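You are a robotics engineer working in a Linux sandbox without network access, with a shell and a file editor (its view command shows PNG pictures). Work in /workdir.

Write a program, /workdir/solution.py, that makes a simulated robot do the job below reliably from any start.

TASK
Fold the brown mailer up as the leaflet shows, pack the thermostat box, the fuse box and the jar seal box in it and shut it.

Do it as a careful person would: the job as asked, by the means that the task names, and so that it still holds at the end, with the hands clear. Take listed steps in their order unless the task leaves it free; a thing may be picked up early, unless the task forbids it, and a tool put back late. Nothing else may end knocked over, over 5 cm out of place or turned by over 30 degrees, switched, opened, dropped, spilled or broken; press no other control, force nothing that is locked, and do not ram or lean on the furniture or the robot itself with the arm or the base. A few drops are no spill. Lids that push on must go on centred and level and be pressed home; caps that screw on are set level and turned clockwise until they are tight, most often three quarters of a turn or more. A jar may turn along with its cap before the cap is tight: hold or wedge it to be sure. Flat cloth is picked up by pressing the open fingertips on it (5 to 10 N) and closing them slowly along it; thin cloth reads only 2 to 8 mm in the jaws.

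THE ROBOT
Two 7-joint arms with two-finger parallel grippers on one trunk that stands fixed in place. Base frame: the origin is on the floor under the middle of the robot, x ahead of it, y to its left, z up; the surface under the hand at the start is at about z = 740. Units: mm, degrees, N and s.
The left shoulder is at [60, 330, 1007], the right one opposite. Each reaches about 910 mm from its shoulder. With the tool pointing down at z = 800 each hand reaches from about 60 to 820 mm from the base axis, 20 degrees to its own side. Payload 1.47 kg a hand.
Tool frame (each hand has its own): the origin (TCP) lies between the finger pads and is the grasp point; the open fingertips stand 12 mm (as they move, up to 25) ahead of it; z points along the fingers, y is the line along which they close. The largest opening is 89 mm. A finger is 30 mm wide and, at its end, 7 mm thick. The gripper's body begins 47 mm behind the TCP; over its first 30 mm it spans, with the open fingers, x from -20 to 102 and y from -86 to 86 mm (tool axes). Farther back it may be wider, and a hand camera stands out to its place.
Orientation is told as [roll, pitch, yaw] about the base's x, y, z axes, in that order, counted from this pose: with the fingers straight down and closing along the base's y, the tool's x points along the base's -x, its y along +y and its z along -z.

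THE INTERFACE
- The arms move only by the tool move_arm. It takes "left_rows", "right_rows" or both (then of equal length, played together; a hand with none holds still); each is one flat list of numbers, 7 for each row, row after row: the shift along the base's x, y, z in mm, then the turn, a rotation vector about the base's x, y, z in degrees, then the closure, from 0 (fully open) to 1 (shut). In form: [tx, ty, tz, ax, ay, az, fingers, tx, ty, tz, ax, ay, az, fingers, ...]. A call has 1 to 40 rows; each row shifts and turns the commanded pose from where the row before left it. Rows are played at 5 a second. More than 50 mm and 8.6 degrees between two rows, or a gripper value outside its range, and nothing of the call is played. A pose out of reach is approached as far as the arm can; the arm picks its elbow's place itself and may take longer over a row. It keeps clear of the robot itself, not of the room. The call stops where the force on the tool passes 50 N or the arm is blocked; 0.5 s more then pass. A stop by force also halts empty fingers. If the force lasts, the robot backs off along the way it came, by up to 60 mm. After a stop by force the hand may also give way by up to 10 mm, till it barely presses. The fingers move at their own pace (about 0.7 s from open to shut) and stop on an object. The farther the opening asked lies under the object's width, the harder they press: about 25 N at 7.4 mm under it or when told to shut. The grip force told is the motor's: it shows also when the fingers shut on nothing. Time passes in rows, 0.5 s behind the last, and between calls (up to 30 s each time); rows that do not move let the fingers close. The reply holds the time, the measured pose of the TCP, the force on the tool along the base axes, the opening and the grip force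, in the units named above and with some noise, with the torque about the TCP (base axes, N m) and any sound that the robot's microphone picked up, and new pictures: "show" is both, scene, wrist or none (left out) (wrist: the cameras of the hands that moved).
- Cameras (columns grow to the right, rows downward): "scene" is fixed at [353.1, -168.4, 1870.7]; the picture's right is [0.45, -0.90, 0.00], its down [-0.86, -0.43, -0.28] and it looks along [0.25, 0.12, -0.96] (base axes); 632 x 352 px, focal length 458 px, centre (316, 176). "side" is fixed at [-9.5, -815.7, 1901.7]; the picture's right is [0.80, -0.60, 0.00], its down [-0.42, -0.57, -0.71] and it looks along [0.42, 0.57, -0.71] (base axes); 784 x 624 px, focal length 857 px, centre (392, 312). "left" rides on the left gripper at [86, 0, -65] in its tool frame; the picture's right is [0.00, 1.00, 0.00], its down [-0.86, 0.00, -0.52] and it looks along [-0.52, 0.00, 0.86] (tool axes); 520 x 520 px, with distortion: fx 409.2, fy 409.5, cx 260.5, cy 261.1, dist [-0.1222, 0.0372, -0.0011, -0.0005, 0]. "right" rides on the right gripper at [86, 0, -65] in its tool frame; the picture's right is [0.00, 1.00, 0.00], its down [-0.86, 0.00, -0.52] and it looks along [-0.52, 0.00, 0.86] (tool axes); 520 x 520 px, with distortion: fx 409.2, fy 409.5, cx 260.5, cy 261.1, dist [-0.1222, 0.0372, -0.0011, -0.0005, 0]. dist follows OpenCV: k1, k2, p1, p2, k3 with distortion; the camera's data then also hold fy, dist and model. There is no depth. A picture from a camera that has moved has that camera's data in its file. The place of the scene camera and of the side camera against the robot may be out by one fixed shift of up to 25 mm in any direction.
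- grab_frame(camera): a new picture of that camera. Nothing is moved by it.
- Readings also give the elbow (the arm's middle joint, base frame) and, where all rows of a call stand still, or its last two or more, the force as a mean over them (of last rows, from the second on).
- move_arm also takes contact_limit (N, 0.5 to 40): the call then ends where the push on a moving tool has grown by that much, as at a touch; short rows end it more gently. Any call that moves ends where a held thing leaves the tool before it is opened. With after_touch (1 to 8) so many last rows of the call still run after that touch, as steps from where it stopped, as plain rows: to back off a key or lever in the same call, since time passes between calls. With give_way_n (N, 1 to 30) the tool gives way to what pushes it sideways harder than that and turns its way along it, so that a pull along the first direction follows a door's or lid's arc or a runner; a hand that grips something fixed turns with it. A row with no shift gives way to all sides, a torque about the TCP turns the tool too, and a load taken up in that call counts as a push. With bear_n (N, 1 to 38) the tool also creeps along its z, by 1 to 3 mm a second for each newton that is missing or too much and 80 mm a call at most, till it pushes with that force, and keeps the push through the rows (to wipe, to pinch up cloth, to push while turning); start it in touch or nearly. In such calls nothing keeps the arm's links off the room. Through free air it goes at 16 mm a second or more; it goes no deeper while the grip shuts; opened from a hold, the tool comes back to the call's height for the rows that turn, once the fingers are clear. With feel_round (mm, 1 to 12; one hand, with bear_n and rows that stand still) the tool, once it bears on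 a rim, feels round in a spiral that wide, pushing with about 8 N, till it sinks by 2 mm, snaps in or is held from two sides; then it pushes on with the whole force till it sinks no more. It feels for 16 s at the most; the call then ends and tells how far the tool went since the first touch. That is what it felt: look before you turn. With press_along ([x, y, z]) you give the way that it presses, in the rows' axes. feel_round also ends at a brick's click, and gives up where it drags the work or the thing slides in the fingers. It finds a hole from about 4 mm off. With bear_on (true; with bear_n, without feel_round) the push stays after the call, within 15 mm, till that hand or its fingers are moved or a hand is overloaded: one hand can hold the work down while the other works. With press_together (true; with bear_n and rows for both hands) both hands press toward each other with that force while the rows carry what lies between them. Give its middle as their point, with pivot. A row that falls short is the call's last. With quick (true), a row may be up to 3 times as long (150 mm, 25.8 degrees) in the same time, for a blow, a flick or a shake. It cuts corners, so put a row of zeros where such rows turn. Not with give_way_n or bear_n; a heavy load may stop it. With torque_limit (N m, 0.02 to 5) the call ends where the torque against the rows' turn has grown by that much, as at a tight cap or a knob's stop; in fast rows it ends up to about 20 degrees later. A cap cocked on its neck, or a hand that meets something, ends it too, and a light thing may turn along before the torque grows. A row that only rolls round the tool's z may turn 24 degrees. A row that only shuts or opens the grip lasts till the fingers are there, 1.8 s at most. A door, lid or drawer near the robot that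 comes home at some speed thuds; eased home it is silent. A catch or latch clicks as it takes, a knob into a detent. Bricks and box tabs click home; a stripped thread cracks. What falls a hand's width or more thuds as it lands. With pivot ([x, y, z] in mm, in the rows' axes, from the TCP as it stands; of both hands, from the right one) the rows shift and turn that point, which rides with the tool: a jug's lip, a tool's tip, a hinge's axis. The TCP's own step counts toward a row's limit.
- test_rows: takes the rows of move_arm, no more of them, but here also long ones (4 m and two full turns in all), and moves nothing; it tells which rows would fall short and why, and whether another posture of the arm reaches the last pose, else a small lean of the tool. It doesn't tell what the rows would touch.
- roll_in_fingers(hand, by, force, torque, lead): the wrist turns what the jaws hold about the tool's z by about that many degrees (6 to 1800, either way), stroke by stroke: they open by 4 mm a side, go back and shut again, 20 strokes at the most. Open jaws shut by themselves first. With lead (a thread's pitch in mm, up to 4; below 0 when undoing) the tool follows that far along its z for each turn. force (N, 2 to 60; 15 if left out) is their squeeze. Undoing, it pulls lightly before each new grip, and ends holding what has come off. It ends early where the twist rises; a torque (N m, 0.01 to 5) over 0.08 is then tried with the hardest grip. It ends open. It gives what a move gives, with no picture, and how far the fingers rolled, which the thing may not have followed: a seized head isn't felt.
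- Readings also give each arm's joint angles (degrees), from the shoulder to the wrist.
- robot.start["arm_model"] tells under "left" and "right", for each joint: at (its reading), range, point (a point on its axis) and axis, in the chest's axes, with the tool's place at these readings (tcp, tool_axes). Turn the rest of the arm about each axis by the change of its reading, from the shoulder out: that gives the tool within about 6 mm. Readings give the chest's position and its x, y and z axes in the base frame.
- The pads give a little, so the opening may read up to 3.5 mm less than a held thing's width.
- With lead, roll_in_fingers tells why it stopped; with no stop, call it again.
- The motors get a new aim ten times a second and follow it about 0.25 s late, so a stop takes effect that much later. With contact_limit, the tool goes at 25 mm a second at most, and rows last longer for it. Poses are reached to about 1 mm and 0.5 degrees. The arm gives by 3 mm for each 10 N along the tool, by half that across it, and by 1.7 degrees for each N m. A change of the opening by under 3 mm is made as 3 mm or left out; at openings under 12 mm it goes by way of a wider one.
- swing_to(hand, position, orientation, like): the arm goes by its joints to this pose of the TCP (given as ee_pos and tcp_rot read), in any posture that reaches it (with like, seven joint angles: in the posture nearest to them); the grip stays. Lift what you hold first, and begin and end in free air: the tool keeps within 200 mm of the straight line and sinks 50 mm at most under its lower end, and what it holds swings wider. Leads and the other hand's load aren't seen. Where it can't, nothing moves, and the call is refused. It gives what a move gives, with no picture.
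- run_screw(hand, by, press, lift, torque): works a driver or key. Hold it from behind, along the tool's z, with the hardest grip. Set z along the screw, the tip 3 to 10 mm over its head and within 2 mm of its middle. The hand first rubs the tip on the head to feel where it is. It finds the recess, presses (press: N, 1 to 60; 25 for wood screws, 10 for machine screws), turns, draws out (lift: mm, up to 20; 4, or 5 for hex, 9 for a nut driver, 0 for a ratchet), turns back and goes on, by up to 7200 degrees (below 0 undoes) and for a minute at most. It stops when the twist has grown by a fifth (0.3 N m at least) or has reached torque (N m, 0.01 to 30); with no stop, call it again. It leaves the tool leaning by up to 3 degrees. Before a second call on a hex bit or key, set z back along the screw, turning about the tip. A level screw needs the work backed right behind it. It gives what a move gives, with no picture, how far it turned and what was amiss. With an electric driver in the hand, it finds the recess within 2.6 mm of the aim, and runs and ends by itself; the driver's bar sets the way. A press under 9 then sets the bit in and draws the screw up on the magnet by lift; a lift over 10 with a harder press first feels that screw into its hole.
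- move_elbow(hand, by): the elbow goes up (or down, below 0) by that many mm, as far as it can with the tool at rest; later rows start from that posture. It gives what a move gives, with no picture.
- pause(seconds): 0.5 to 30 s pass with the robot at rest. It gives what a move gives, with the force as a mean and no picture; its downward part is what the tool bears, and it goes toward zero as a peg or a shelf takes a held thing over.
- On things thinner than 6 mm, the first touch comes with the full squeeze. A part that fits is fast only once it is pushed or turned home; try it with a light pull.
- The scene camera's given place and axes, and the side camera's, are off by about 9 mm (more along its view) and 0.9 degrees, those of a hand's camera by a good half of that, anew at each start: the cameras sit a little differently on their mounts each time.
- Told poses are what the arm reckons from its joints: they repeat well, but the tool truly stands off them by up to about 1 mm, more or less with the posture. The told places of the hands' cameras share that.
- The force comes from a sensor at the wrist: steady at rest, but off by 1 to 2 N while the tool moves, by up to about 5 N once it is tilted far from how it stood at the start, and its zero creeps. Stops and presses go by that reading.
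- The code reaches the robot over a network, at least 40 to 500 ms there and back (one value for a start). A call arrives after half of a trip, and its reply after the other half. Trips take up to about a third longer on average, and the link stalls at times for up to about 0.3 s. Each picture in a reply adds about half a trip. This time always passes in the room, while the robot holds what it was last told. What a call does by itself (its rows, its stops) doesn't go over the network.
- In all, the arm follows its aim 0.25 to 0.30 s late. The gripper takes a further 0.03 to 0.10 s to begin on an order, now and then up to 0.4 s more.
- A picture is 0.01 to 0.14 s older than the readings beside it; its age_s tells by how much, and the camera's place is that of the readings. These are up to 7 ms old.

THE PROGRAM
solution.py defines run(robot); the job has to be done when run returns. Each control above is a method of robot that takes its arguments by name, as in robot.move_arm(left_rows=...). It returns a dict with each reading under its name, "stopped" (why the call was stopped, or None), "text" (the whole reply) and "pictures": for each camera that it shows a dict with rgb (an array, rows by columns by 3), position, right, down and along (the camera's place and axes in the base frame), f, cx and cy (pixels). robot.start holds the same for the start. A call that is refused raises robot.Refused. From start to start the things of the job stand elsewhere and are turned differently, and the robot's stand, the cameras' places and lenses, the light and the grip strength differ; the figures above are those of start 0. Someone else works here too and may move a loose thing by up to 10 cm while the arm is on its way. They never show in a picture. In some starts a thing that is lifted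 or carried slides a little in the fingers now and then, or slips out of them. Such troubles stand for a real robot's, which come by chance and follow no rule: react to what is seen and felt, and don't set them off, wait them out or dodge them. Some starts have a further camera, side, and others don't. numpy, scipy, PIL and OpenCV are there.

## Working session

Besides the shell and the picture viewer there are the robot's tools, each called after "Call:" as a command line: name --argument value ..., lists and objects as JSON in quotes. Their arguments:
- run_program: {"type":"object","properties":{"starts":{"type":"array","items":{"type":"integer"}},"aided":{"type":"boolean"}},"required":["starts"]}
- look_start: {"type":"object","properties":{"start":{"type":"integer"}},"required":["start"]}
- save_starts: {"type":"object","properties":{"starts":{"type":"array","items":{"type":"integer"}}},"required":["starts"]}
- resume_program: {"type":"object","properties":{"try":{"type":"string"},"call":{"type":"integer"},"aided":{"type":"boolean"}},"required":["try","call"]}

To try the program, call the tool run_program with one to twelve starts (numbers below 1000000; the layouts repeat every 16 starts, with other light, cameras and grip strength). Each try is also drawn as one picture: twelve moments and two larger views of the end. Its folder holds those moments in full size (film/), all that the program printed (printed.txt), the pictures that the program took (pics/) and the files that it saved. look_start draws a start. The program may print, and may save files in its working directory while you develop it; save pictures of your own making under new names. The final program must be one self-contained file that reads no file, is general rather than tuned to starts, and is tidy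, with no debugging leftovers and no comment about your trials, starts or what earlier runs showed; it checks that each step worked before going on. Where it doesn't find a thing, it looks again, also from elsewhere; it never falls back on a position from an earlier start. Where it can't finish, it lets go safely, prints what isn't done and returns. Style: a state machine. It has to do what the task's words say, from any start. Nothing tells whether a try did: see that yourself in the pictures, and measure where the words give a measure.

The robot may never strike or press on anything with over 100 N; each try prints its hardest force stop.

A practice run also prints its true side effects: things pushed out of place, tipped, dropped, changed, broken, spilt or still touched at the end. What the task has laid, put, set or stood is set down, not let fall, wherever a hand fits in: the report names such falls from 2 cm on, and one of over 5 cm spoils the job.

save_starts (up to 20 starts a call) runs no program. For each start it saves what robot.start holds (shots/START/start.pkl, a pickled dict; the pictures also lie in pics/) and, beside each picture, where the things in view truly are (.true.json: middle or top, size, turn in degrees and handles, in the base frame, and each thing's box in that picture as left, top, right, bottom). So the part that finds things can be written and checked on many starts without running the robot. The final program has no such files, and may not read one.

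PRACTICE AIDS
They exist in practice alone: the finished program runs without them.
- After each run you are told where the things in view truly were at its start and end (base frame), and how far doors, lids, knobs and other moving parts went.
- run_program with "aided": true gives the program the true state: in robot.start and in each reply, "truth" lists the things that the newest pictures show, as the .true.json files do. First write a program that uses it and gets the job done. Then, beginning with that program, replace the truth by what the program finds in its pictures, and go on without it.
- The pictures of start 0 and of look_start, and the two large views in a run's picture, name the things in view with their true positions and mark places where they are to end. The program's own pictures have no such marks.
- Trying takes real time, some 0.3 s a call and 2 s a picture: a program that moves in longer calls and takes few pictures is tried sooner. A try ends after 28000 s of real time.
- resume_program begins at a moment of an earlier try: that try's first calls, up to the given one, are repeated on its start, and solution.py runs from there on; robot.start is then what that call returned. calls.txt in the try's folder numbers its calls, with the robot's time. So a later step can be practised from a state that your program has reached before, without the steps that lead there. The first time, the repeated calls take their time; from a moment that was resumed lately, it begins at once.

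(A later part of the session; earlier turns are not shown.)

```bash
cd /workdir; python3 -c "
import json,glob,numpy as np,collections
acc=collections.defaultdict(list)
for i in range(16):
    T={}
    for f in glob.glob(f'shots/{i}/pics/*.true.json'):
        for t in json.load(open(f))['things']: T[t['name']]=t
    m=T['brown mailer']
    # frame: u = to the back, v = to the left
    a=np.radians(m['yaw']+90); 
    u=np.array([np.cos(a),np.sin(a),0]); v=np.array([-np.sin(a),np.cos(a),0]); R=np.array([u,v,[0,0,1]])
    c=np.array(m['centre'])
    for n,t in T.items():
        if 'pivot' in t:
            acc[n].append(np.r_[R@(np.array(t['centre'])-c),R@(np.array(t['pivot'])-c),R@np.array(t['axis']),t['now'],t['shut_open'],R@(np.array(t['handles'][0])-c) if 'handles' in t else [0,0,0]])
np.set_printoptions(precision=1,suppress=True,linewidth=200)
for n,l in sorted(acc.items()): print(n,len(l),np.mean(l,0),'\n      sd',np.std(l,0))
"
python3 -c "
import pickle, numpy as np, cv2
ims=[]
for i in range(16):
    s=pickle.load(open(f'/workdir/shots/{i}/start.pkl','rb'))
    ims.append(cv2.resize(s['pictures']['side']['rgb'],(392,312)))
cv2.imwrite('/workdir/v/sides.png',np.vstack([np.hstack(ims[4*j:4*j+4]) for j in range(4)])[:,:,::-1])
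"
```

```text
brown mailer back wall 11 [78.3 -0.3  0.  49.  -0.2  0.  -0.  -1.   0.   0.  90.   0.   0.   0.   0. ] 
      sd [0.4 0.6 0.  0.6 0.4 0.  0.  0.  0.  0.  0.  0.  0.  0.  0. ]
brown mailer front wall 16 [-77.7   0.    0.  -49.   -0.1   0.    0.    1.    0.    0.   90.    0.    0.    0.    0. ] 
      sd [0.5 0.6 0.  0.4 0.5 0.  0.  0.  0.  0.  0.  0.  0.  0.  0. ]
brown mailer left back ear 4 [ 76.5 111.1   0.   78.8  89.8   0.    1.   -0.    0.    0.   90.    0.   72.7 126.7   0. ] 
      sd [0.6 0.7 0.  0.5 0.6 0.  0.  0.  0.  0.  0.  0.  0.9 0.7 0. ]
brown mailer left front ear 16 [-76.3 111.    0.  -78.6  89.9   0.    1.   -0.    0.    0.   90.    0.  -72.7 126.8   0. ] 
      sd [0.6 0.5 0.  0.6 0.5 0.  0.  0.  0.  0.  0.  0.  0.8 0.6 0. ]
brown mailer left inner wall 6 [ -0.1 186.1   0.    0.1 157.7   0.    1.   -0.    0.    0.   90.    0.   -0.  206.9   0. ] 
      sd [1.  0.4 0.  1.  0.3 0.  0.  0.  0.  0.  0.  0.  1.4 0.4 0. ]
brown mailer left outer wall 15 [  0.2 122.4   0.    0.   93.    0.    1.   -0.    0.    0.   90.    0.    0.    0.    0. ] 
      sd [0.7 0.3 0.  0.7 0.3 0.  0.  0.  0.  0.  0.  0.  0.  0.  0. ]
brown mailer left wall top 15 [  0.2 154.6   0.    0.2 151.1   0.    1.   -0.    0.    0.   90.    0.    0.    0.    0. ] 
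      sd [0.9 0.4 0.  0.9 0.3 0.  0.  0.  0.  0.  0.  0.  0.  0.  0. ]
brown mailer right back ear 10 [  76.3 -111.3    0.    78.6  -90.2    0.    -1.     0.     0.     0.    90.     0.    72.7 -127.2    0. ] 
      sd [0.9 0.7 0.  0.8 0.7 0.  0.  0.  0.  0.  0.  0.  0.9 0.5 0. ]
brown mailer right front ear 16 [ -76.6 -111.2    0.   -78.8  -90.1    0.    -1.     0.     0.     0.    90.     0.   -72.8 -126.9    0. ] 
      sd [0.8 0.6 0.  0.7 0.5 0.  0.  0.  0.  0.  0.  0.  0.8 0.4 0. ]
brown mailer right inner wall 13 [  -0.2 -186.5    0.    -0.2 -158.3    0.    -1.     0.     0.     0.    90.     0.    -0.2 -207.3    0. ] 
      sd [1.  0.3 0.  0.8 0.4 0.  0.  0.  0.  0.  0.  0.  1.  0.3 0. ]
brown mailer right lid wing 1 [ 155.1 -102.1    0.   154.1  -81.1    0.    -1.    -0.     0.     0.    90.     0.   165.4 -121.6    0. ] 
      sd [0. 0. 0. 0. 0. 0. 0. 0. 0. 0. 0. 0. 0. 0. 0.]
brown mailer right outer wall 15 [  -0.1 -122.7    0.    -0.1  -93.4    0.    -1.     0.     0.     0.    90.     0.     0.     0.     0. ] 
      sd [0.6 0.4 0.  0.7 0.4 0.  0.  0.  0.  0.  0.  0.  0.  0.  0. ]
brown mailer right wall top 14 [   0.  -155.     0.    -0.1 -151.4    0.    -1.     0.     0.     0.    90.     0.     0.     0.     0. ] 
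      sd [1.1 0.4 0.  0.8 0.5 0.  0.  0.  0.  0.  0.  0.  0.  0.  0. ]
```

View /workdir/v/sides.png

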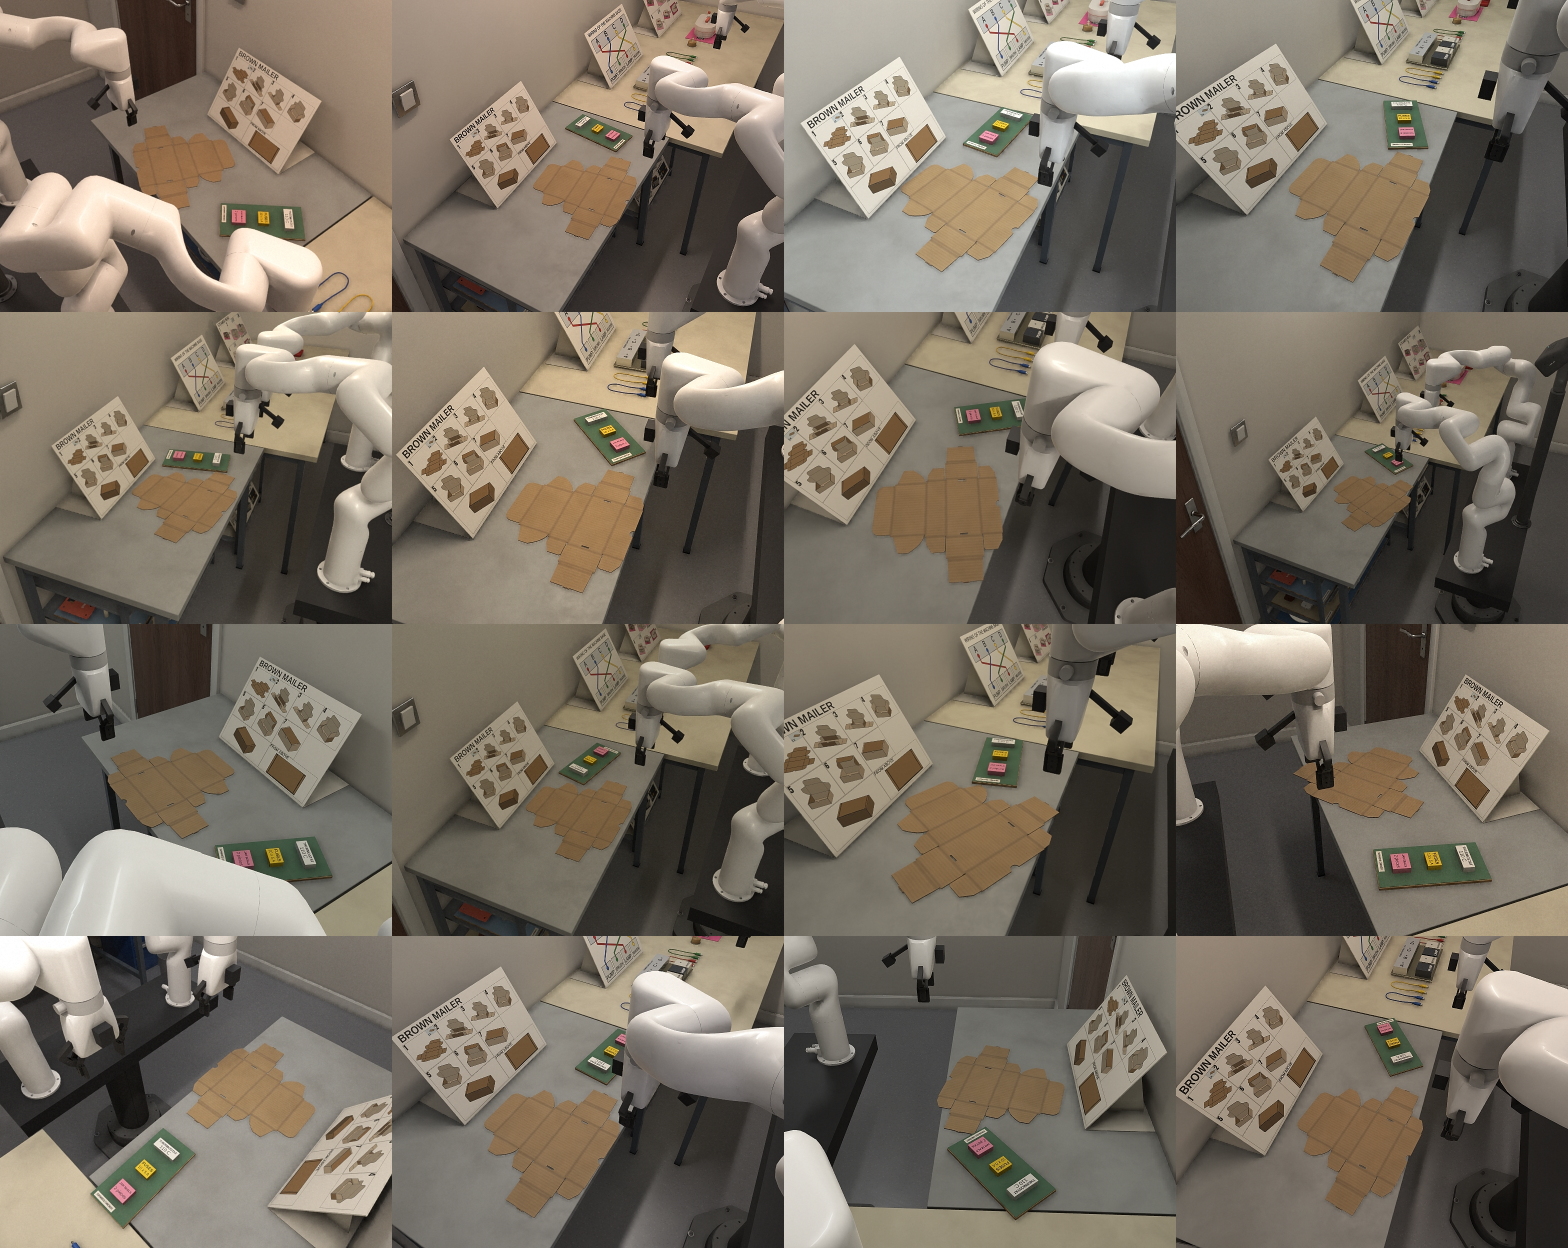

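```bash
cd /workdir; mkdir -p dev; cat > dev/lib0.py <<'EOF'
import numpy as np, cv2, time
from scipy.spatial.transform import Rotation as Rot
R0 = np.diag([-1.0, 1.0, -1.0])
def rot_of(rpy): return Rot.from_euler('xyz', rpy, degrees=True).as_matrix() @ R0
def rpy_of(R): return Rot.from_matrix(R @ R0.T).as_euler('xyz', degrees=True)
def rv(axis, deg):
    axis=np.asarray(axis,float); return Rot.from_rotvec(axis/np.linalg.norm(axis)*np.radians(deg)).as_matrix()
X,Y,Z=np.eye(3)
class Bot:
    def __init__(s, robot):
        s.r=robot; s.last=robot.start
        s.p={h:np.array(robot.start[h+'_ee_pos'],float) for h in('left','right')}
        s.R={h:rot_of(robot.start[h+'_tcp_rot']) for h in('left','right')}
        s.g={h:1-robot.start[h+'_finger_gap']/89 for h in('left','right')}
    def rows(s,h,way,step=45,turn=8):
        out=[];p,R,g=s.p[h],s.R[h],s.g[h]
        for (p2,R2,g2) in way:
            p2=p if p2 is None else np.array(p2,float); R2=R if R2 is None else R2; g2=g if g2 is None else g2
            w=Rot.from_matrix(R2@R.T).as_rotvec(degrees=True)
            n=int(max(1,np.ceil(np.linalg.norm(p2-p)/step),np.ceil(np.linalg.norm(w)/turn)))
            out+=[[*((p2-p)/n),*(w/n),float(np.clip(g2,0,1))]]*n
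            p,R,g=p2,R2,g2
        return out,(p,R,g)
    def go(s,h,p=None,R=None,g=None,step=45,**kw):
        rows,end=s.rows(h,[(p,R,g)],step)
        for i in range(0,len(rows),40):
            s.last=s.r.move_arm(**{h+'_rows':[float(x) for r in rows[i:i+40] for x in r]},**kw)
        s.p[h],s.R[h],s.g[h]=end
        if s.last['stopped']:
            print('stopped',s.last['stopped'])
            s.p[h]=np.array(s.last[h+'_ee_pos']); s.R[h]=rot_of(s.last[h+'_tcp_rot'])
        return s.last
EOF
cat dev/lib0.py > solution.py; cat >> solution.py <<'EOF'
import pickle
def run(robot):
    b=Bot(robot)
    pics=[]
    def snap(c='left'):
        r=robot.grab_frame(camera=c); pics.append(r['pictures'][c]); return r
    print(robot.start['truth'][0])
    for p,rp in [((640,130,1000),(0,-25,0)),((740,230,1000),(0,-25,0)),((740,130,1000),(0,-25,0)),((740,30,1000),(0,-25,0)),((740,200,920),(0,-25,0)),((740,60,920),(0,-25,0)),
        ((600,137,1000),(0,31,-22)),((680,100,900),(0,31,-22)),((560,240,880),(0,31,-22)),((480,40,880),(0,31,-22))]:
        r=b.go('left',p,rot_of(rp),0)
        print(r['text'])
        r=snap()
    print(r['text'])
    pickle.dump(pics,open('look0.pkl','wb'))
EOF
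```

```text
(no output)
```

Call:
run_program --starts '[0]' --aided true

```text
start 0: the program ran to its end; ended at 26 s after 20 calls; force stops 0; side effects: none; picture: runs/002_start0/film.png
truly, at the start (base frame, mm): brown mailer middle [551.0, 137.0, 741.0], turned -112.0 degrees; thermostat box middle [724.0, -325.0, 758.0], turned -130.0 degrees; brown mailer inside top [555.0, 135.0, 743.0], turned -112.0 degrees; fuse box middle [663.0, -273.0, 758.0], turned -130.0 degrees; jar seal box middle [602.0, -222.0, 758.0], turned -130.0 degrees; brown mailer front wall middle [480.0, 166.0, 741.0], turned to 0.0 degrees (shut 90.0, open 0.0); brown mailer right front ear middle [438.0, 63.0, 741.0], turned to -0.0 degrees (shut 90.0, open 0.0); brown mailer left front ear middle [523.0, 268.0, 741.0], turned to -0.0 degrees (shut 90.0, open 0.0); brown mailer right outer wall middle [505.0, 23.0, 741.0], turned to -0.0 degrees (shut 90.0, open 0.0); brown mailer right wall top middle [493.0, -7.0, 741.0], turned to -0.0 degrees (shut 90.0, open 0.0); brown mailer left outer wall middle [598.0, 250.0, 741.0], turned to -0.0 degrees (shut 90.0, open 0.0); brown mailer back wall middle [624.0, 107.0, 741.0], turned to -0.0 degrees (shut 90.0, open 0.0); brown mailer right inner wall middle [481.0, -36.0, 741.0], turned to -0.0 degrees (shut 90.0, open 0.0); brown mailer left wall top middle [610.0, 280.0, 741.0], turned to -0.0 degrees (shut 90.0, open 0.0); brown mailer right back ear middle [580.0, 5.0, 741.0], turned to 0.0 degrees (shut 90.0, open 0.0); brown mailer left back ear middle [664.0, 210.0, 741.0], turned to 0.0 degrees (shut 90.0, open 0.0)
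truly, at the end (base frame, mm): brown mailer middle [551.0, 137.0, 741.0], turned -112.0 degrees; thermostat box middle [724.0, -325.0, 758.0], turned -130.0 degrees; brown mailer inside top [555.0, 135.0, 743.0], turned -112.0 degrees; fuse box middle [663.0, -273.0, 758.0], turned -130.0 degrees; jar seal box middle [602.0, -222.0, 758.0], turned -130.0 degrees; brown mailer right front ear middle [438.0, 63.0, 741.0], turned to -0.0 degrees (shut 90.0, open 0.0); brown mailer right outer wall middle [505.0, 23.0, 741.0], turned to -0.0 degrees (shut 90.0, open 0.0); brown mailer right wall top middle [493.0, -7.0, 741.0], turned to -0.0 degrees (shut 90.0, open 0.0); brown mailer right inner wall middle [481.0, -36.0, 741.0], turned to -0.0 degrees (shut 90.0, open 0.0); brown mailer front wall middle [480.0, 166.0, 741.0], turned to 0.0 degrees (shut 90.0, open 0.0); brown mailer right back ear middle [580.0, 5.0, 741.0], turned to 0.0 degrees (shut 90.0, open 0.0); brown mailer back wall middle [624.0, 107.0, 741.0], turned to -0.0 degrees (shut 90.0, open 0.0); brown mailer right lid wing middle [655.0, -17.0, 741.0], turned to 0.0 degrees (shut 90.0, open 0.0); brown mailer left front ear middle [523.0, 268.0, 741.0], turned to -0.0 degrees (shut 90.0, open 0.0); brown mailer left outer wall middle [598.0, 250.0, 741.0], turned to -0.0 degrees (shut 90.0, open 0.0); brown mailer lid middle [694.0, 78.0, 741.0], turned to -0.0 degrees (shut 90.0, open 0.0)
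truly, parts that move: brown mailer front wall turns from 90 (shut) to 0 (open) degrees: 0 at the start, 0 to 0 on the way, 0 at the end; brown mailer right front ear turns from 90 (shut) to 0 (open) degrees: -0 at the start, -0 to -0 on the way, -0 at the end; brown mailer left front ear turns from 90 (shut) to 0 (open) degrees: -0 at the start, -0 to -0 on the way, -0 at the end; brown mailer right outer wall turns from 90 (shut) to 0 (open) degrees: -0 at the start, -0 to -0 on the way, -0 at the end; brown mailer right wall top turns from 90 (shut) to 0 (open) degrees: -0 at the start, -0 to -0 on the way, -0 at the end; brown mailer left outer wall turns from 90 (shut) to 0 (open) degrees: -0 at the start, -0 to -0 on the way, -0 at the end; brown mailer back wall turns from 90 (shut) to 0 (open) degrees: -0 at the start, -0 to -0 on the way, -0 at the end; brown mailer right inner wall turns from 90 (shut) to 0 (open) degrees: -0 at the start, -0 to -0 on the way, -0 at the end
0]
chest position: [0.0, 0.1, 1007.2]
chest axes: [[1.0, 0.0, 0.0], [0.0, 1.0, 0.0], [0.0, 0.0, 1.0]]
time_s: 19.9
left_ee_pos: [644.0, 112.8, 972.2]
left_tcp_rot: [2.5, 13.9, -14.9]
left_wrist_force: [-0.2, 0.2, 0.0]
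left_moment: [-0.03, -0.03, 0.02]
left_finger_gap: 88.9
left_grasp_force: 0.0
left_joint angles: [21.9, 61.6, -5.8, 19.6, 3.7, 112.9, -175.6]
left_elbow: [324.1, 228.9, 1100.8]
left hand out of reach, approached as far as the arm can: row 1 (row 1: joint 7 at its end (1 is at the shoulder); short by 41.0 mm and 0.0 degrees)
right_ee_pos: [320.2, -634.0, 1030.6]
right_tcp_rot: [0.0, 0.0, 0.1]
right_wrist_force: [0.1, 0.2, 0.0]
right_moment: [-0.03, 0.01, 0.01]
right_finger_gap: 88.9
right_grasp_force: 0.0
right_joint angles: [-57.3, -15.3, 7.0, 122.2, 1.9, 73.0, 128.9]
right_elbow: [50.9, -304.0, 1302.8]
left joints allow a turn about the tool's z of: [0.0, -360.0]
chest position: [0.0, 0.1, 1007.2]
chest axes: [[1.0, 0.0, 0.0], [0.0, 1.0, 0.0], [0.0, 0.0, 1.0]]
time_s: 23.5
left_ee_pos: [524.5, 253.0, 951.5]
left_tcp_rot: [2.7, 13.9, -14.8]
left_wrist_force: [-0.2, 0.3, 0.0]
left_moment: [-0.03, -0.02, 0.02]
left_finger_gap: 88.9
left_grasp_force: 0.1
left_joint angles: [-27.0, 15.7, 42.7, 102.6, -13.2, 80.2, -175.3]
left_elbow: [180.0, 351.0, 1279.0]
right_ee_pos: [320.2, -634.1, 1030.6]
right_tcp_rot: [0.0, 0.0, 0.1]
right_wrist_force: [0.1, -0.4, 0.0]
right_moment: [0.05, 0.01, 0.0]
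right_finger_gap: 88.9
right_grasp_force: 0.1
right_joint angles: [-57.3, -15.3, 7.0, 122.2, 1.9, 73.0, 128.9]
right_elbow: [50.9, -304.0, 1302.8]
left joints allow a turn about the tool's z of: [0.0, -360.0]
chest position: [0.0, 0.1, 1007.2]
chest axes: [[1.0, 0.0, 0.0], [0.0, 1.0, 0.0], [0.0, 0.0, 1.0]]
time_s: 25.9
left_ee_pos: [444.8, 52.8, 952.2]
left_tcp_rot: [2.2, 13.9, -15.0]
left_wrist_force: [0.2, 0.4, -0.1]
left_moment: [-0.04, 0.03, 0.03]
left_finger_gap: 88.9
left_grasp_force: 0.2
left_joint angles: [-9.3, 18.6, 50.1, 101.6, -10.3, 80.3, -151.4]
left_elbow: [189.9, 311.2, 1273.8]
right_ee_pos: [319.9, -634.0, 1030.7]
right_tcp_rot: [0.0, 0.0, 0.0]
right_wrist_force: [-0.2, -0.1, 0.0]
right_moment: [0.01, -0.02, 0.0]
right_finger_gap: 88.9
right_grasp_force: 0.0
right_joint angles: [-57.3, -15.3, 7.0, 122.2, 1.9, 73.0, 128.9]
right_elbow: [50.9, -304.0, 1302.8]
left joints allow a turn about the tool's z of: [60.0, -330.0]
chest position: [-0.1, 0.1, 1007.2]
chest axes: [[1.0, -0.0001, 0.0001], [0.0001, 1.0, -0.0001], [-0.0001, 0.0001, 1.0]]
taken
```

```bash
cd /workdir; ls -R runs/002_start0 | head -60; cat runs/002_start0/calls.txt | cut -c1-200; head -50 runs/002_start0/printed.txt
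```

```text
runs/002_start0:
calls.txt
film
film.png
look0.pkl
pics
printed.txt
solution.py

runs/002_start0/film:
00_0s.png
01_0s.png
02_7s.png
03_7s.png
04_12s.png
05_12s.png
06_18s.png
07_18s.png
08_23s.png
09_23s.png
10_26s.png
11_26s.png

runs/002_start0/pics:
000_left.json
000_left.png
000_right.json
000_right.png
000_scene.json
000_scene.png
000_side.json
000_side.png
002_left.json
002_left.png
004_left.json
004_left.png
007_left.json
007_left.png
009_left.json
009_left.png
011_left.json
011_left.png
014_left.json
014_left.png
017_left.json
017_left.png
019_left.json
019_left.png
022_left.json
022_left.png
024_left.json
024_left.png
1 1.8 s move_arm
2 2.0 s grab_frame
3 4.6 s move_arm
4 4.8 s grab_frame
5 7.2 s move_arm
6 7.5 s grab_frame
7 9.0 s move_arm
8 9.3 s grab_frame
9 12.0 s move_arm
10 12.3 s grab_frame
11 14.9 s move_arm
12 15.2 s grab_frame
13 18.1 s move_arm
14 18.4 s grab_frame
15 19.9 s move_arm
16 20.2 s grab_frame
17 23.5 s move_arm
18 23.8 s grab_frame
19 25.9 s move_arm
20 26.2 s grab_frame
{'name': 'brown mailer', 'centre': [551.0, 137.0, 741.0], 'size': [186.0, 98.0, 3.0], 'yaw': -112.0, 'tilt': 0, 'foot_top_z': [740.0, 743.0]}
time_s: 1.8
left_ee_pos: [640.5, 130.4, 1000.4]
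left_tcp_rot: [0.2, -24.8, -0.1]
left_wrist_force: [0.3, -0.2, 0.7]
left_moment: [0.03, 0.06, -0.01]
left_finger_gap: 88.9
left_grasp_force: 0.1
left_joint angles: [35.5, 11.4, -15.3, 106.3, -9.1, 39.9, -153.2]
left_elbow: [156.0, 278.9, 1284.0]
right_ee_pos: [320.2, -633.8, 1030.7]
right_tcp_rot: [-0.1, 0.0, 0.1]
right_wrist_force: [0.0, -0.2, -0.1]
right_moment: [0.03, 0.0, 0.01]
right_finger_gap: 88.9
right_grasp_force: 0.1
right_joint angles: [-57.3, -15.3, 7.0, 122.2, 1.9, 73.0, 128.9]
right_elbow: [50.9, -304.0, 1302.8]
left joints allow a turn about the tool's z of: [20.0, -360.0]
chest position: [0.0, 0.2, 1007.2]
chest axes: [[1.0, 0.0, 0.0], [0.0, 1.0, -0.0001], [0.0, 0.0001, 1.0]]
time_s: 4.6
left_ee_pos: [740.7, 228.9, 1001.4]
left_tcp_rot: [0.1, -25.0, -0.1]
left_wrist_force: [0.3, -0.4, 0.3]
left_moment: [0.04, 0.06, 0.0]
left_finger_gap: 88.9
left_grasp_force: 0.1
left_joint angles: [20.6, 25.2, -13.9, 87.6, 2.8, 43.2, -172.4]
left_elbow: [225.1, 282.1, 1250.1]
right_ee_pos: [320.3, -633.9, 1030.6]
right_tcp_rot: [0.0, 0.0, 0.1]
right_wrist_force: [-0.1, 0.2, 0.1]
right_moment: [-0.02, -0.01, 0.0]
right_finger_gap: 88.9
right_grasp_force: 0.0
right_joint angles: [-57.3, -15.3, 7.0, 122.2, 1.9, 73.0, 128.9]
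right_elbow: [50.9, -304.0, 1302.8]
left joints allow a turn about the tool's z of: [10.0, -360.0]
chest position: [0.0, 0.1, 1007.2]
chest axes: [[1.0, 0.0, 0.0], [0.0, 1.0, 0.0], [0.0, 0.0, 1.0]]
time_s: 7.2
left_ee_pos: [740.2, 131.0, 1000.3]
left_tcp_rot: [0.1, -25.0, -0.1]
left_wrist_force: [0.2, -0.5, 0.2]
left_moment: [0.06, 0.03, 0.0]
left_finger_gap: 88.9
left_grasp_force: 0.1
left_joint angles: [29.2, 30.5, -14.8, 79.7, -0.1, 46.8, -162.1]
left_elbow: [234.1, 247.9, 1233.9]
```

View /workdir/runs/002_start0/film.png

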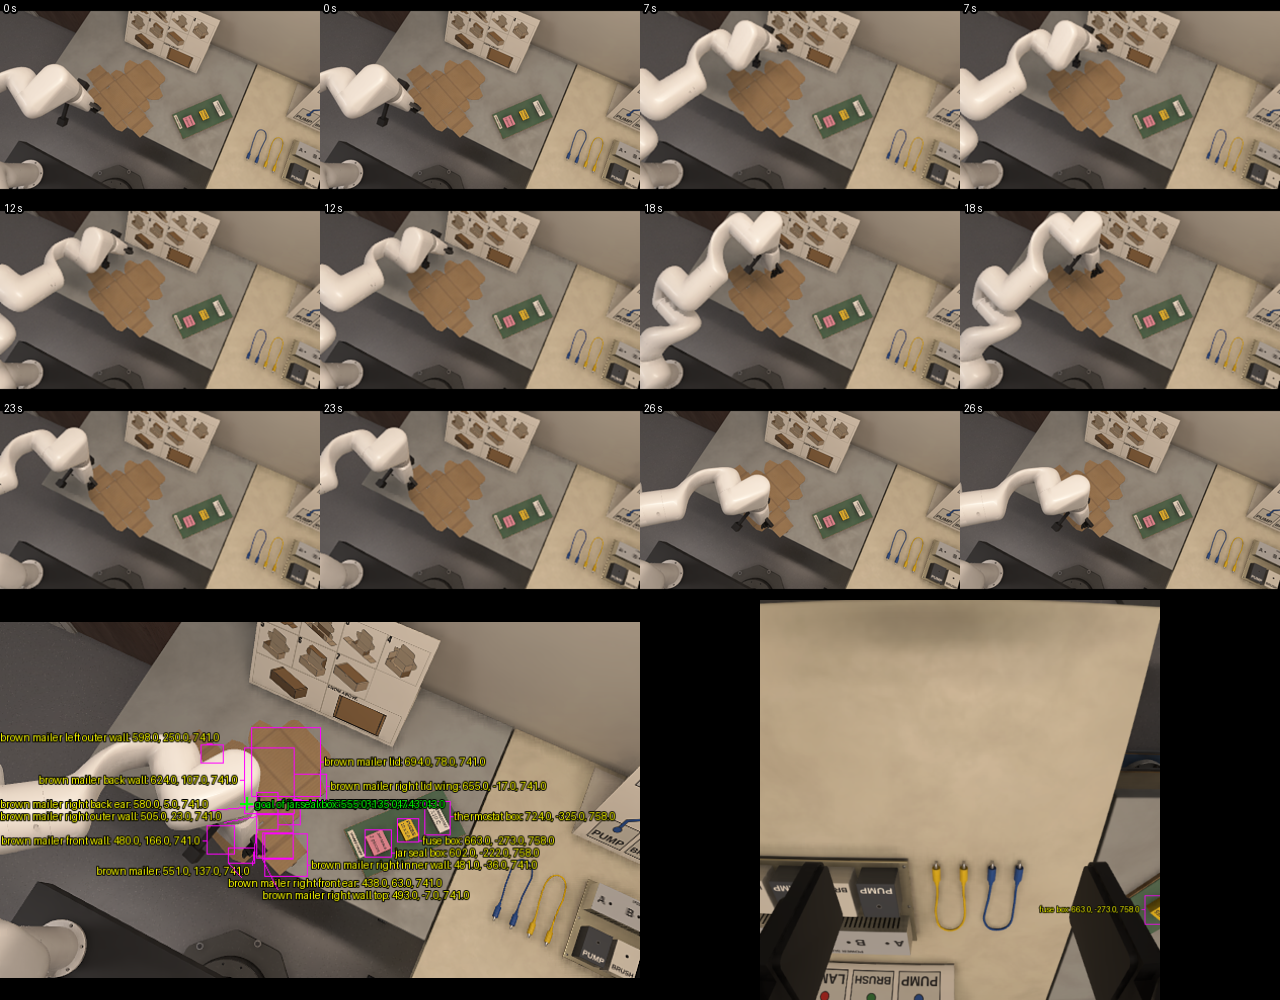

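```bash
cd /workdir; python3 -c "
import cv2,numpy as np
f=lambda n: cv2.resize(cv2.imread(f'runs/002_start0/pics/{n:03d}_left.png')[::-1,::-1],None,fx=1.5,fy=1.5,interpolation=cv2.INTER_CUBIC)
cv2.imwrite('v/a.png',np.vstack([np.hstack([f(4),f(9)]),np.hstack([f(11),f(14)])]))
cv2.imwrite('v/b.png',np.vstack([np.hstack([f(17),f(19)]),np.hstack([f(22),f(24)])]))
"
```

```text
(no output)
```

View /workdir/v/a.png

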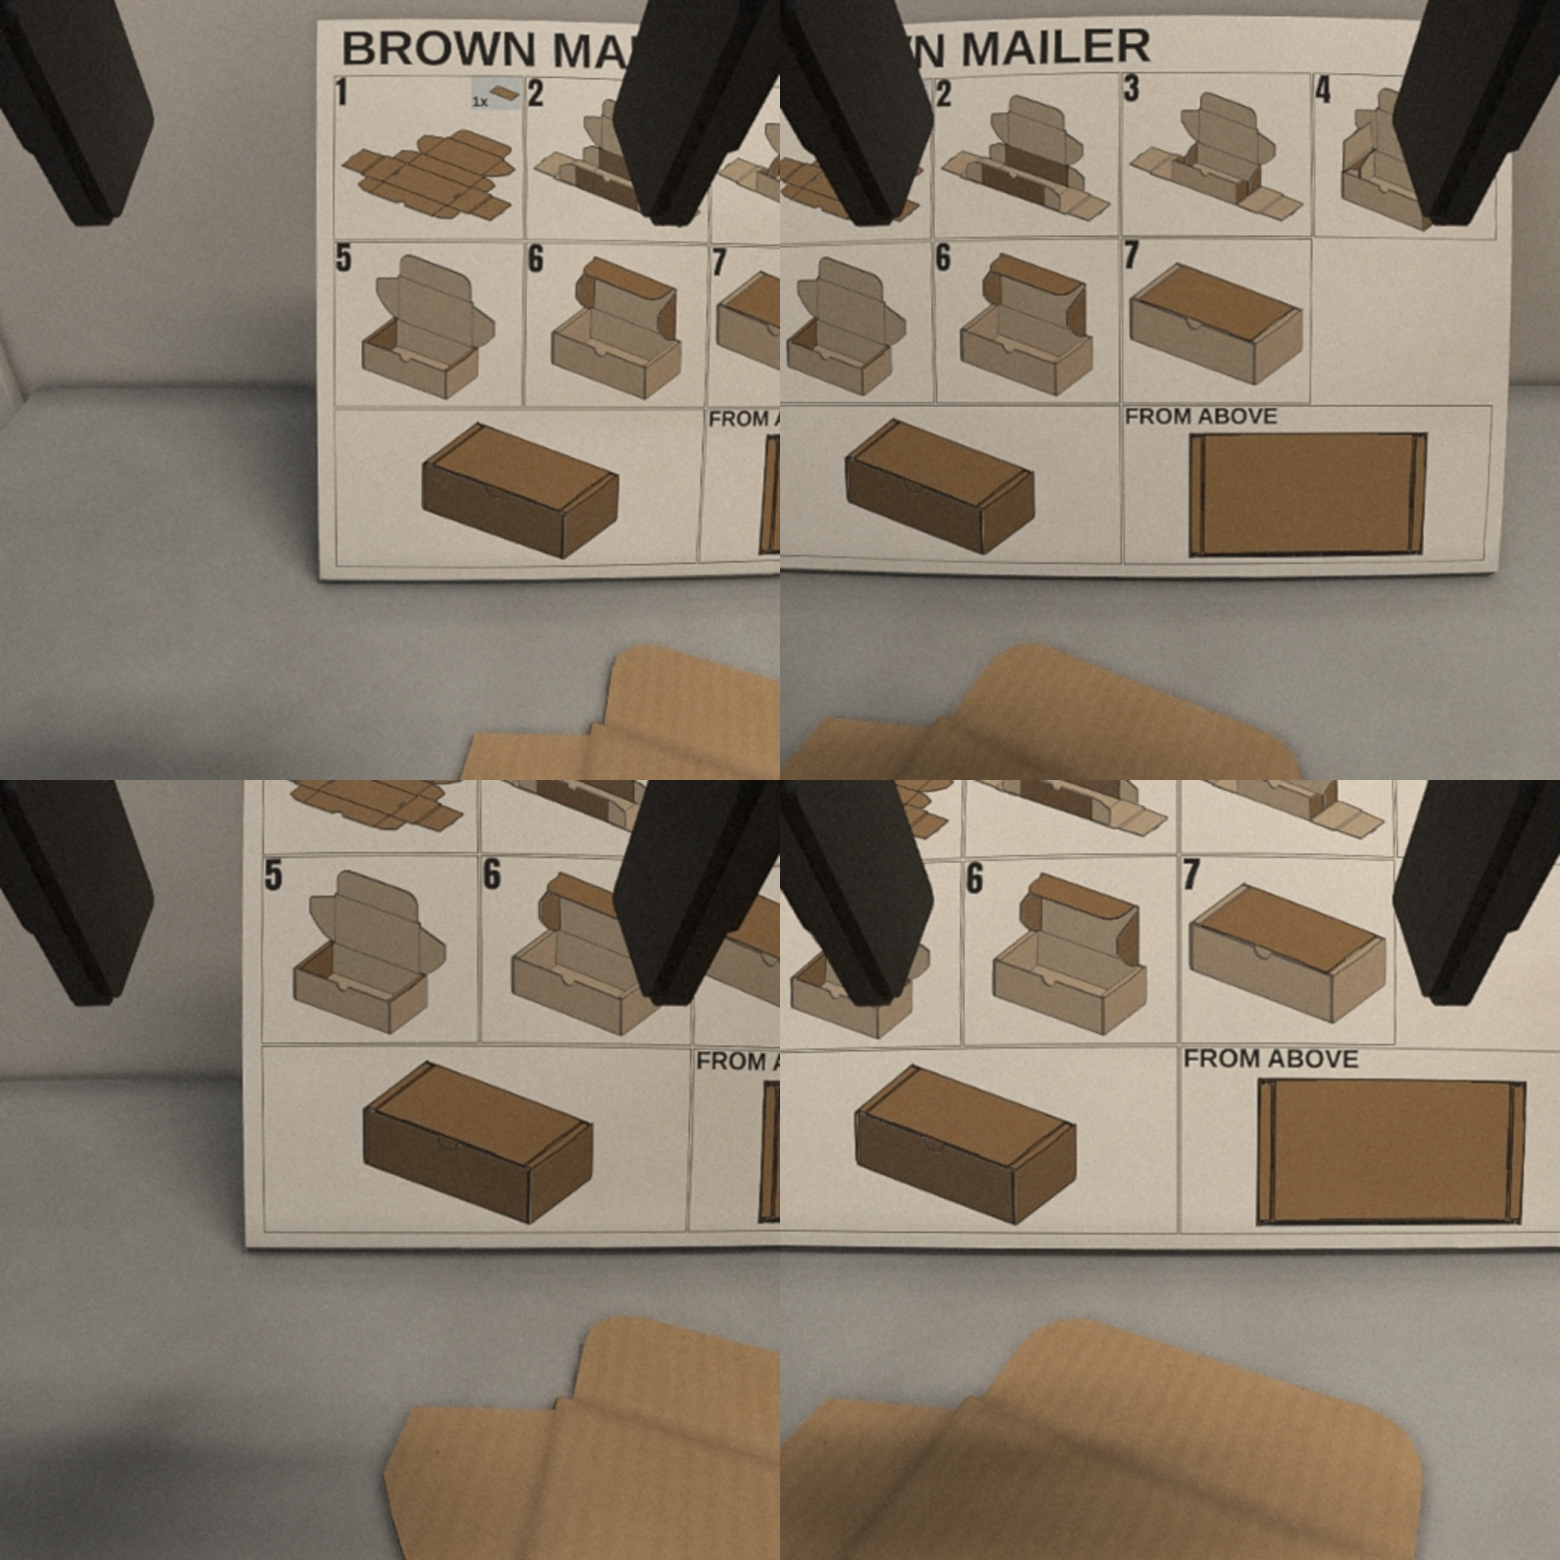

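View /workdir/v/b.png

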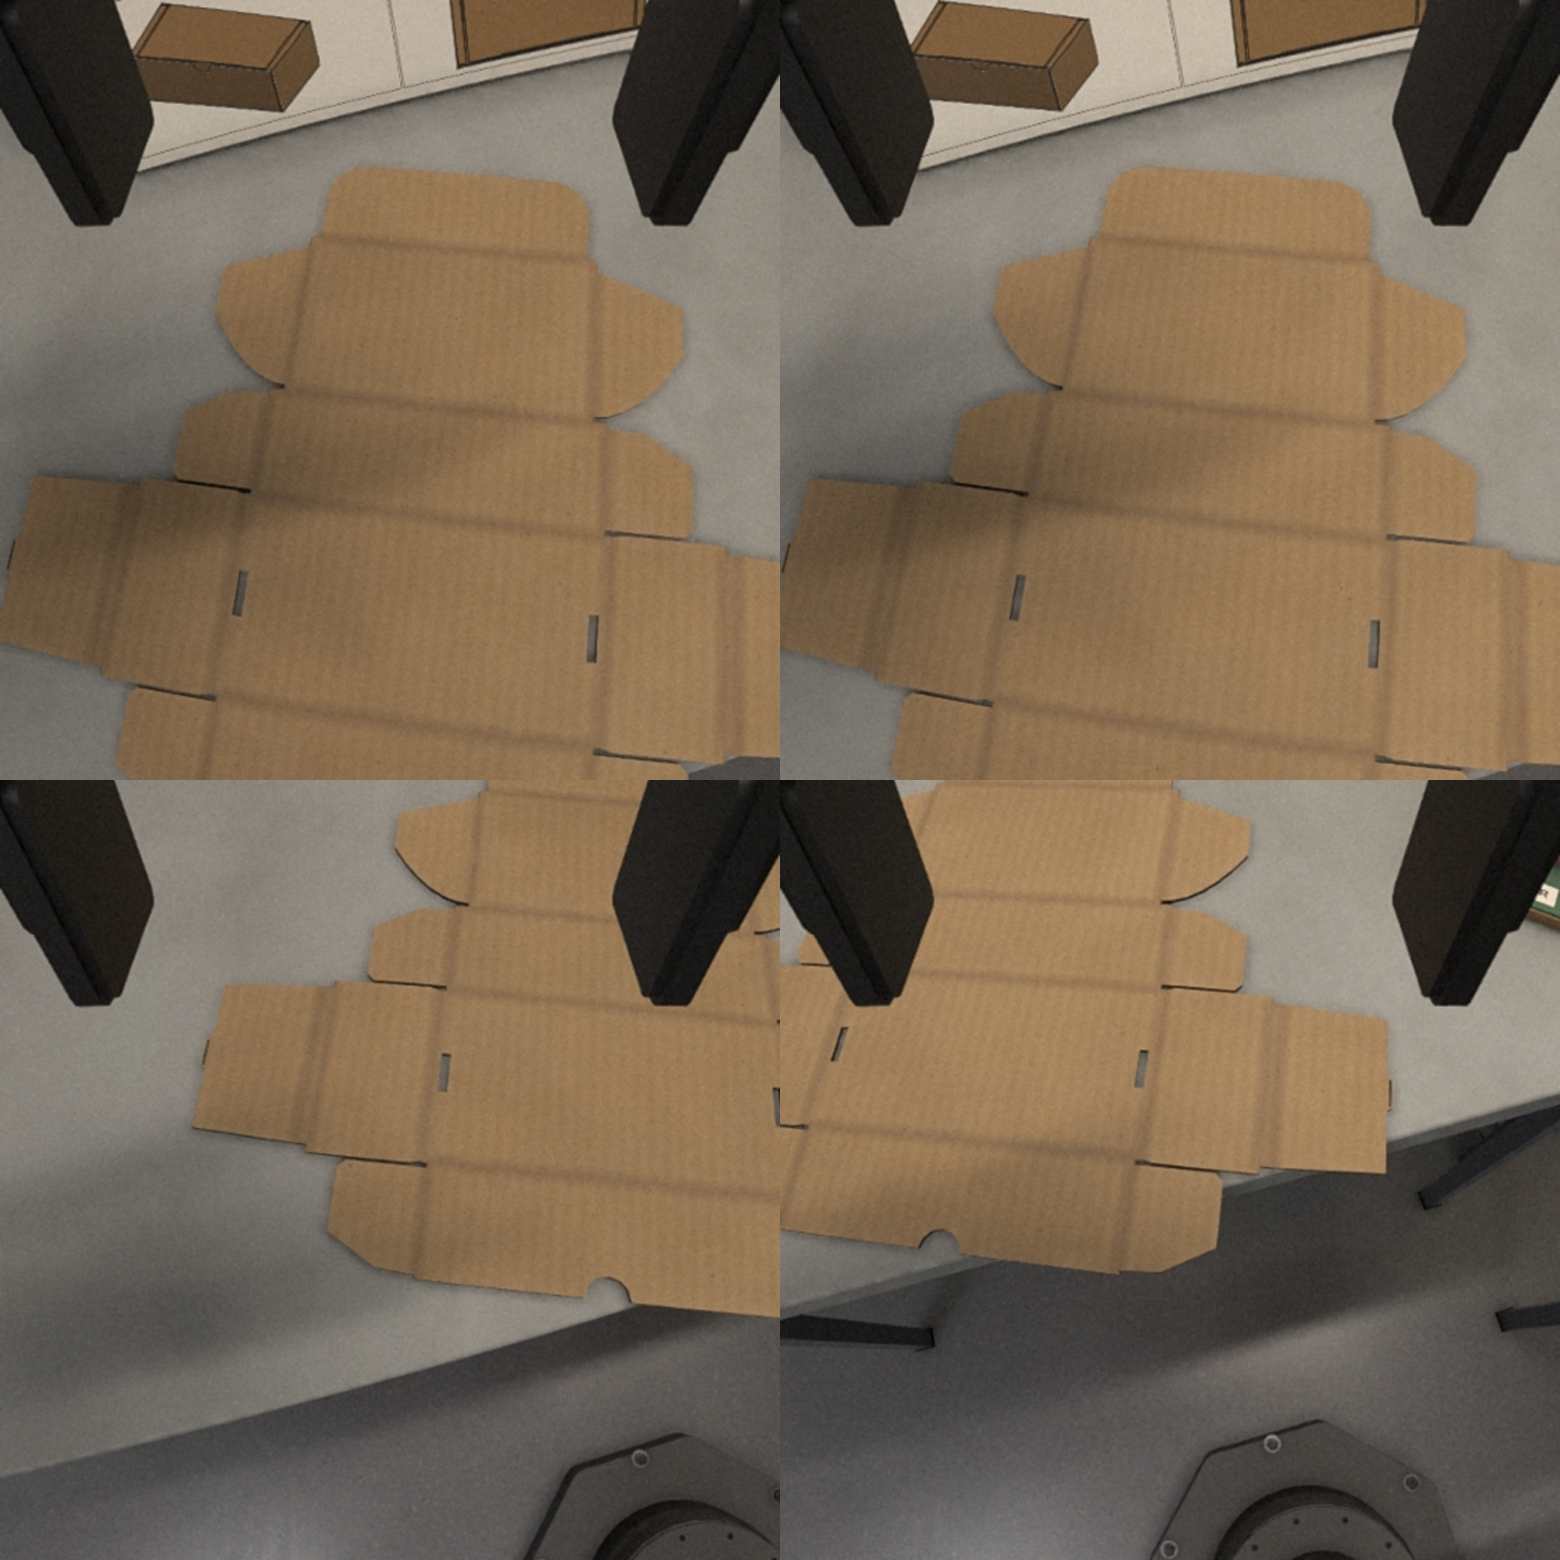

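```bash
cd /workdir; cat > dev/vis0.py <<'EOF'
import numpy as np, cv2
def project(pic,P):
    P=np.asarray(P,float); d=P-np.asarray(pic['position'])
    z=d@np.asarray(pic['along']); x=d@np.asarray(pic['right'])/z; y=d@np.asarray(pic['down'])/z
    if 'dist' in pic:
        k1,k2,p1,p2,k3=pic['dist']; r2=x*x+y*y; k=1+k1*r2+k2*r2*r2+k3*r2**3
        x,y=x*k+2*p1*x*y+p2*(r2+2*x*x), y*k+p1*(r2+2*y*y)+2*p2*x*y
    return np.stack([pic['f']*x+pic['cx'],pic.get('fy',pic['f'])*y+pic['cy']],-1)
def rectify(pic,o,a,b,ar,br,s):
    """rows along -a... image x = a, image y = b"""
    A=np.arange(ar[0],ar[1],np.sign(ar[1]-ar[0])/s); B=np.arange(br[0],br[1],np.sign(br[1]-br[0])/s)
    P=np.asarray(o)+A[None,:,None]*np.asarray(a)+B[:,None,None]*np.asarray(b)
    q=project(pic,P).astype(np.float32)
    return cv2.remap(pic['rgb'],q[...,0],q[...,1],cv2.INTER_CUBIC)
def grid(im,ar,br,s,step=10,lab=50):
    im=im.copy(); ov=im.copy()
    for a in range(int(np.ceil(min(ar)/step))*step,int(max(ar)),step):
        x=int(round(abs(a-ar[0])*s)); cv2.line(ov,(x,0),(x,im.shape[0]),(0,255,255) if a%lab==0 else (0,120,255),1)
    for b in range(int(np.ceil(min(br)/step))*step,int(max(br)),step):
        y=int(round(abs(b-br[0])*s)); cv2.line(ov,(0,y),(im.shape[1],y),(0,255,255) if b%lab==0 else (0,120,255),1)
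    im=cv2.addWeighted(im,0.75,ov,0.25,0)
    for a in range(int(np.ceil(min(ar)/lab))*lab,int(max(ar)),lab): cv2.putText(im,str(a),(int(abs(a-ar[0])*s)+2,12),0,0.45,(255,255,0),1)
    for b in range(int(np.ceil(min(br)/lab))*lab,int(max(br)),lab): cv2.putText(im,str(b),(2,int(abs(b-br[0])*s)-2),0,0.45,(255,255,0),1)
    return im
EOF
python3 -c "
import sys; sys.path.insert(0,'dev')
from vis0 import *
import pickle
P=pickle.load(open('runs/002_start0/look0.pkl','rb'))
a=np.radians(-22.2); u=np.array([np.cos(a),np.sin(a),0]); v=np.array([-np.sin(a),np.cos(a),0])
ims=[]
im=rectify(P[6],[551.4,136.7,743],v,u,(230,-230),(270,-120),3)
im2=rectify(P[8],[551.4,136.7,743],v,u,(230,-230),(270,-120),3)
im3=rectify(P[9],[551.4,136.7,743],v,u,(230,-230),(270,-120),3)
im[630:,:690]=im2[630:,:690]; im[630:,690:]=im3[630:,690:]
cv2.imwrite('v/a.png',grid(im,(230,-230),(270,-120),3)[:,:,::-1])
"
cat dev/lib0.py > solution.py; cat >> solution.py <<'EOF'
import pickle
def run(robot):
    b=Bot(robot)
    pics=[]
    def snap(c='left'):
        r=robot.grab_frame(camera=c); pics.append((r['pictures'][c],b.last['right_ee_pos'],b.last['right_tcp_rot'],b.last['right_finger_gap'])); return r
    b.go('right',(400,-200,950),rot_of((0,0,0)),0)
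    x=np.array([-0.86,0.52,0]);z=np.array([-0.52,-0.86,0]);x/=np.linalg.norm(x);z/=np.linalg.norm(z)
    R=np.array([x,np.cross(z,x),z]).T
    cam=np.array([400,200,1000.]); p=cam-R@np.array([86,0,-65.])
    r=robot.swing_to(hand='left',position=list(p),orientation=list(rpy_of(R))); print(r['text'])
    for yaw in (0,-90,-180):
        for g in (0,0.5,1):
            b.go('right',None,rot_of((0,0,yaw)),g); b.go('right'); b.go('right'); snap()
    b.go('right',(400,-50,980),rot_of((0,0,-90)),1); snap()
    b.go('right',(400,-50,980),rot_of((0,0,-90)),0); b.go('right'); snap()
    b.go('right',(400,-50,980),rot_of((0,0,0)),1); b.go('right'); snap()
    pickle.dump(pics,open('look1.pkl','wb'))
EOF
```

```text
(no output)
```

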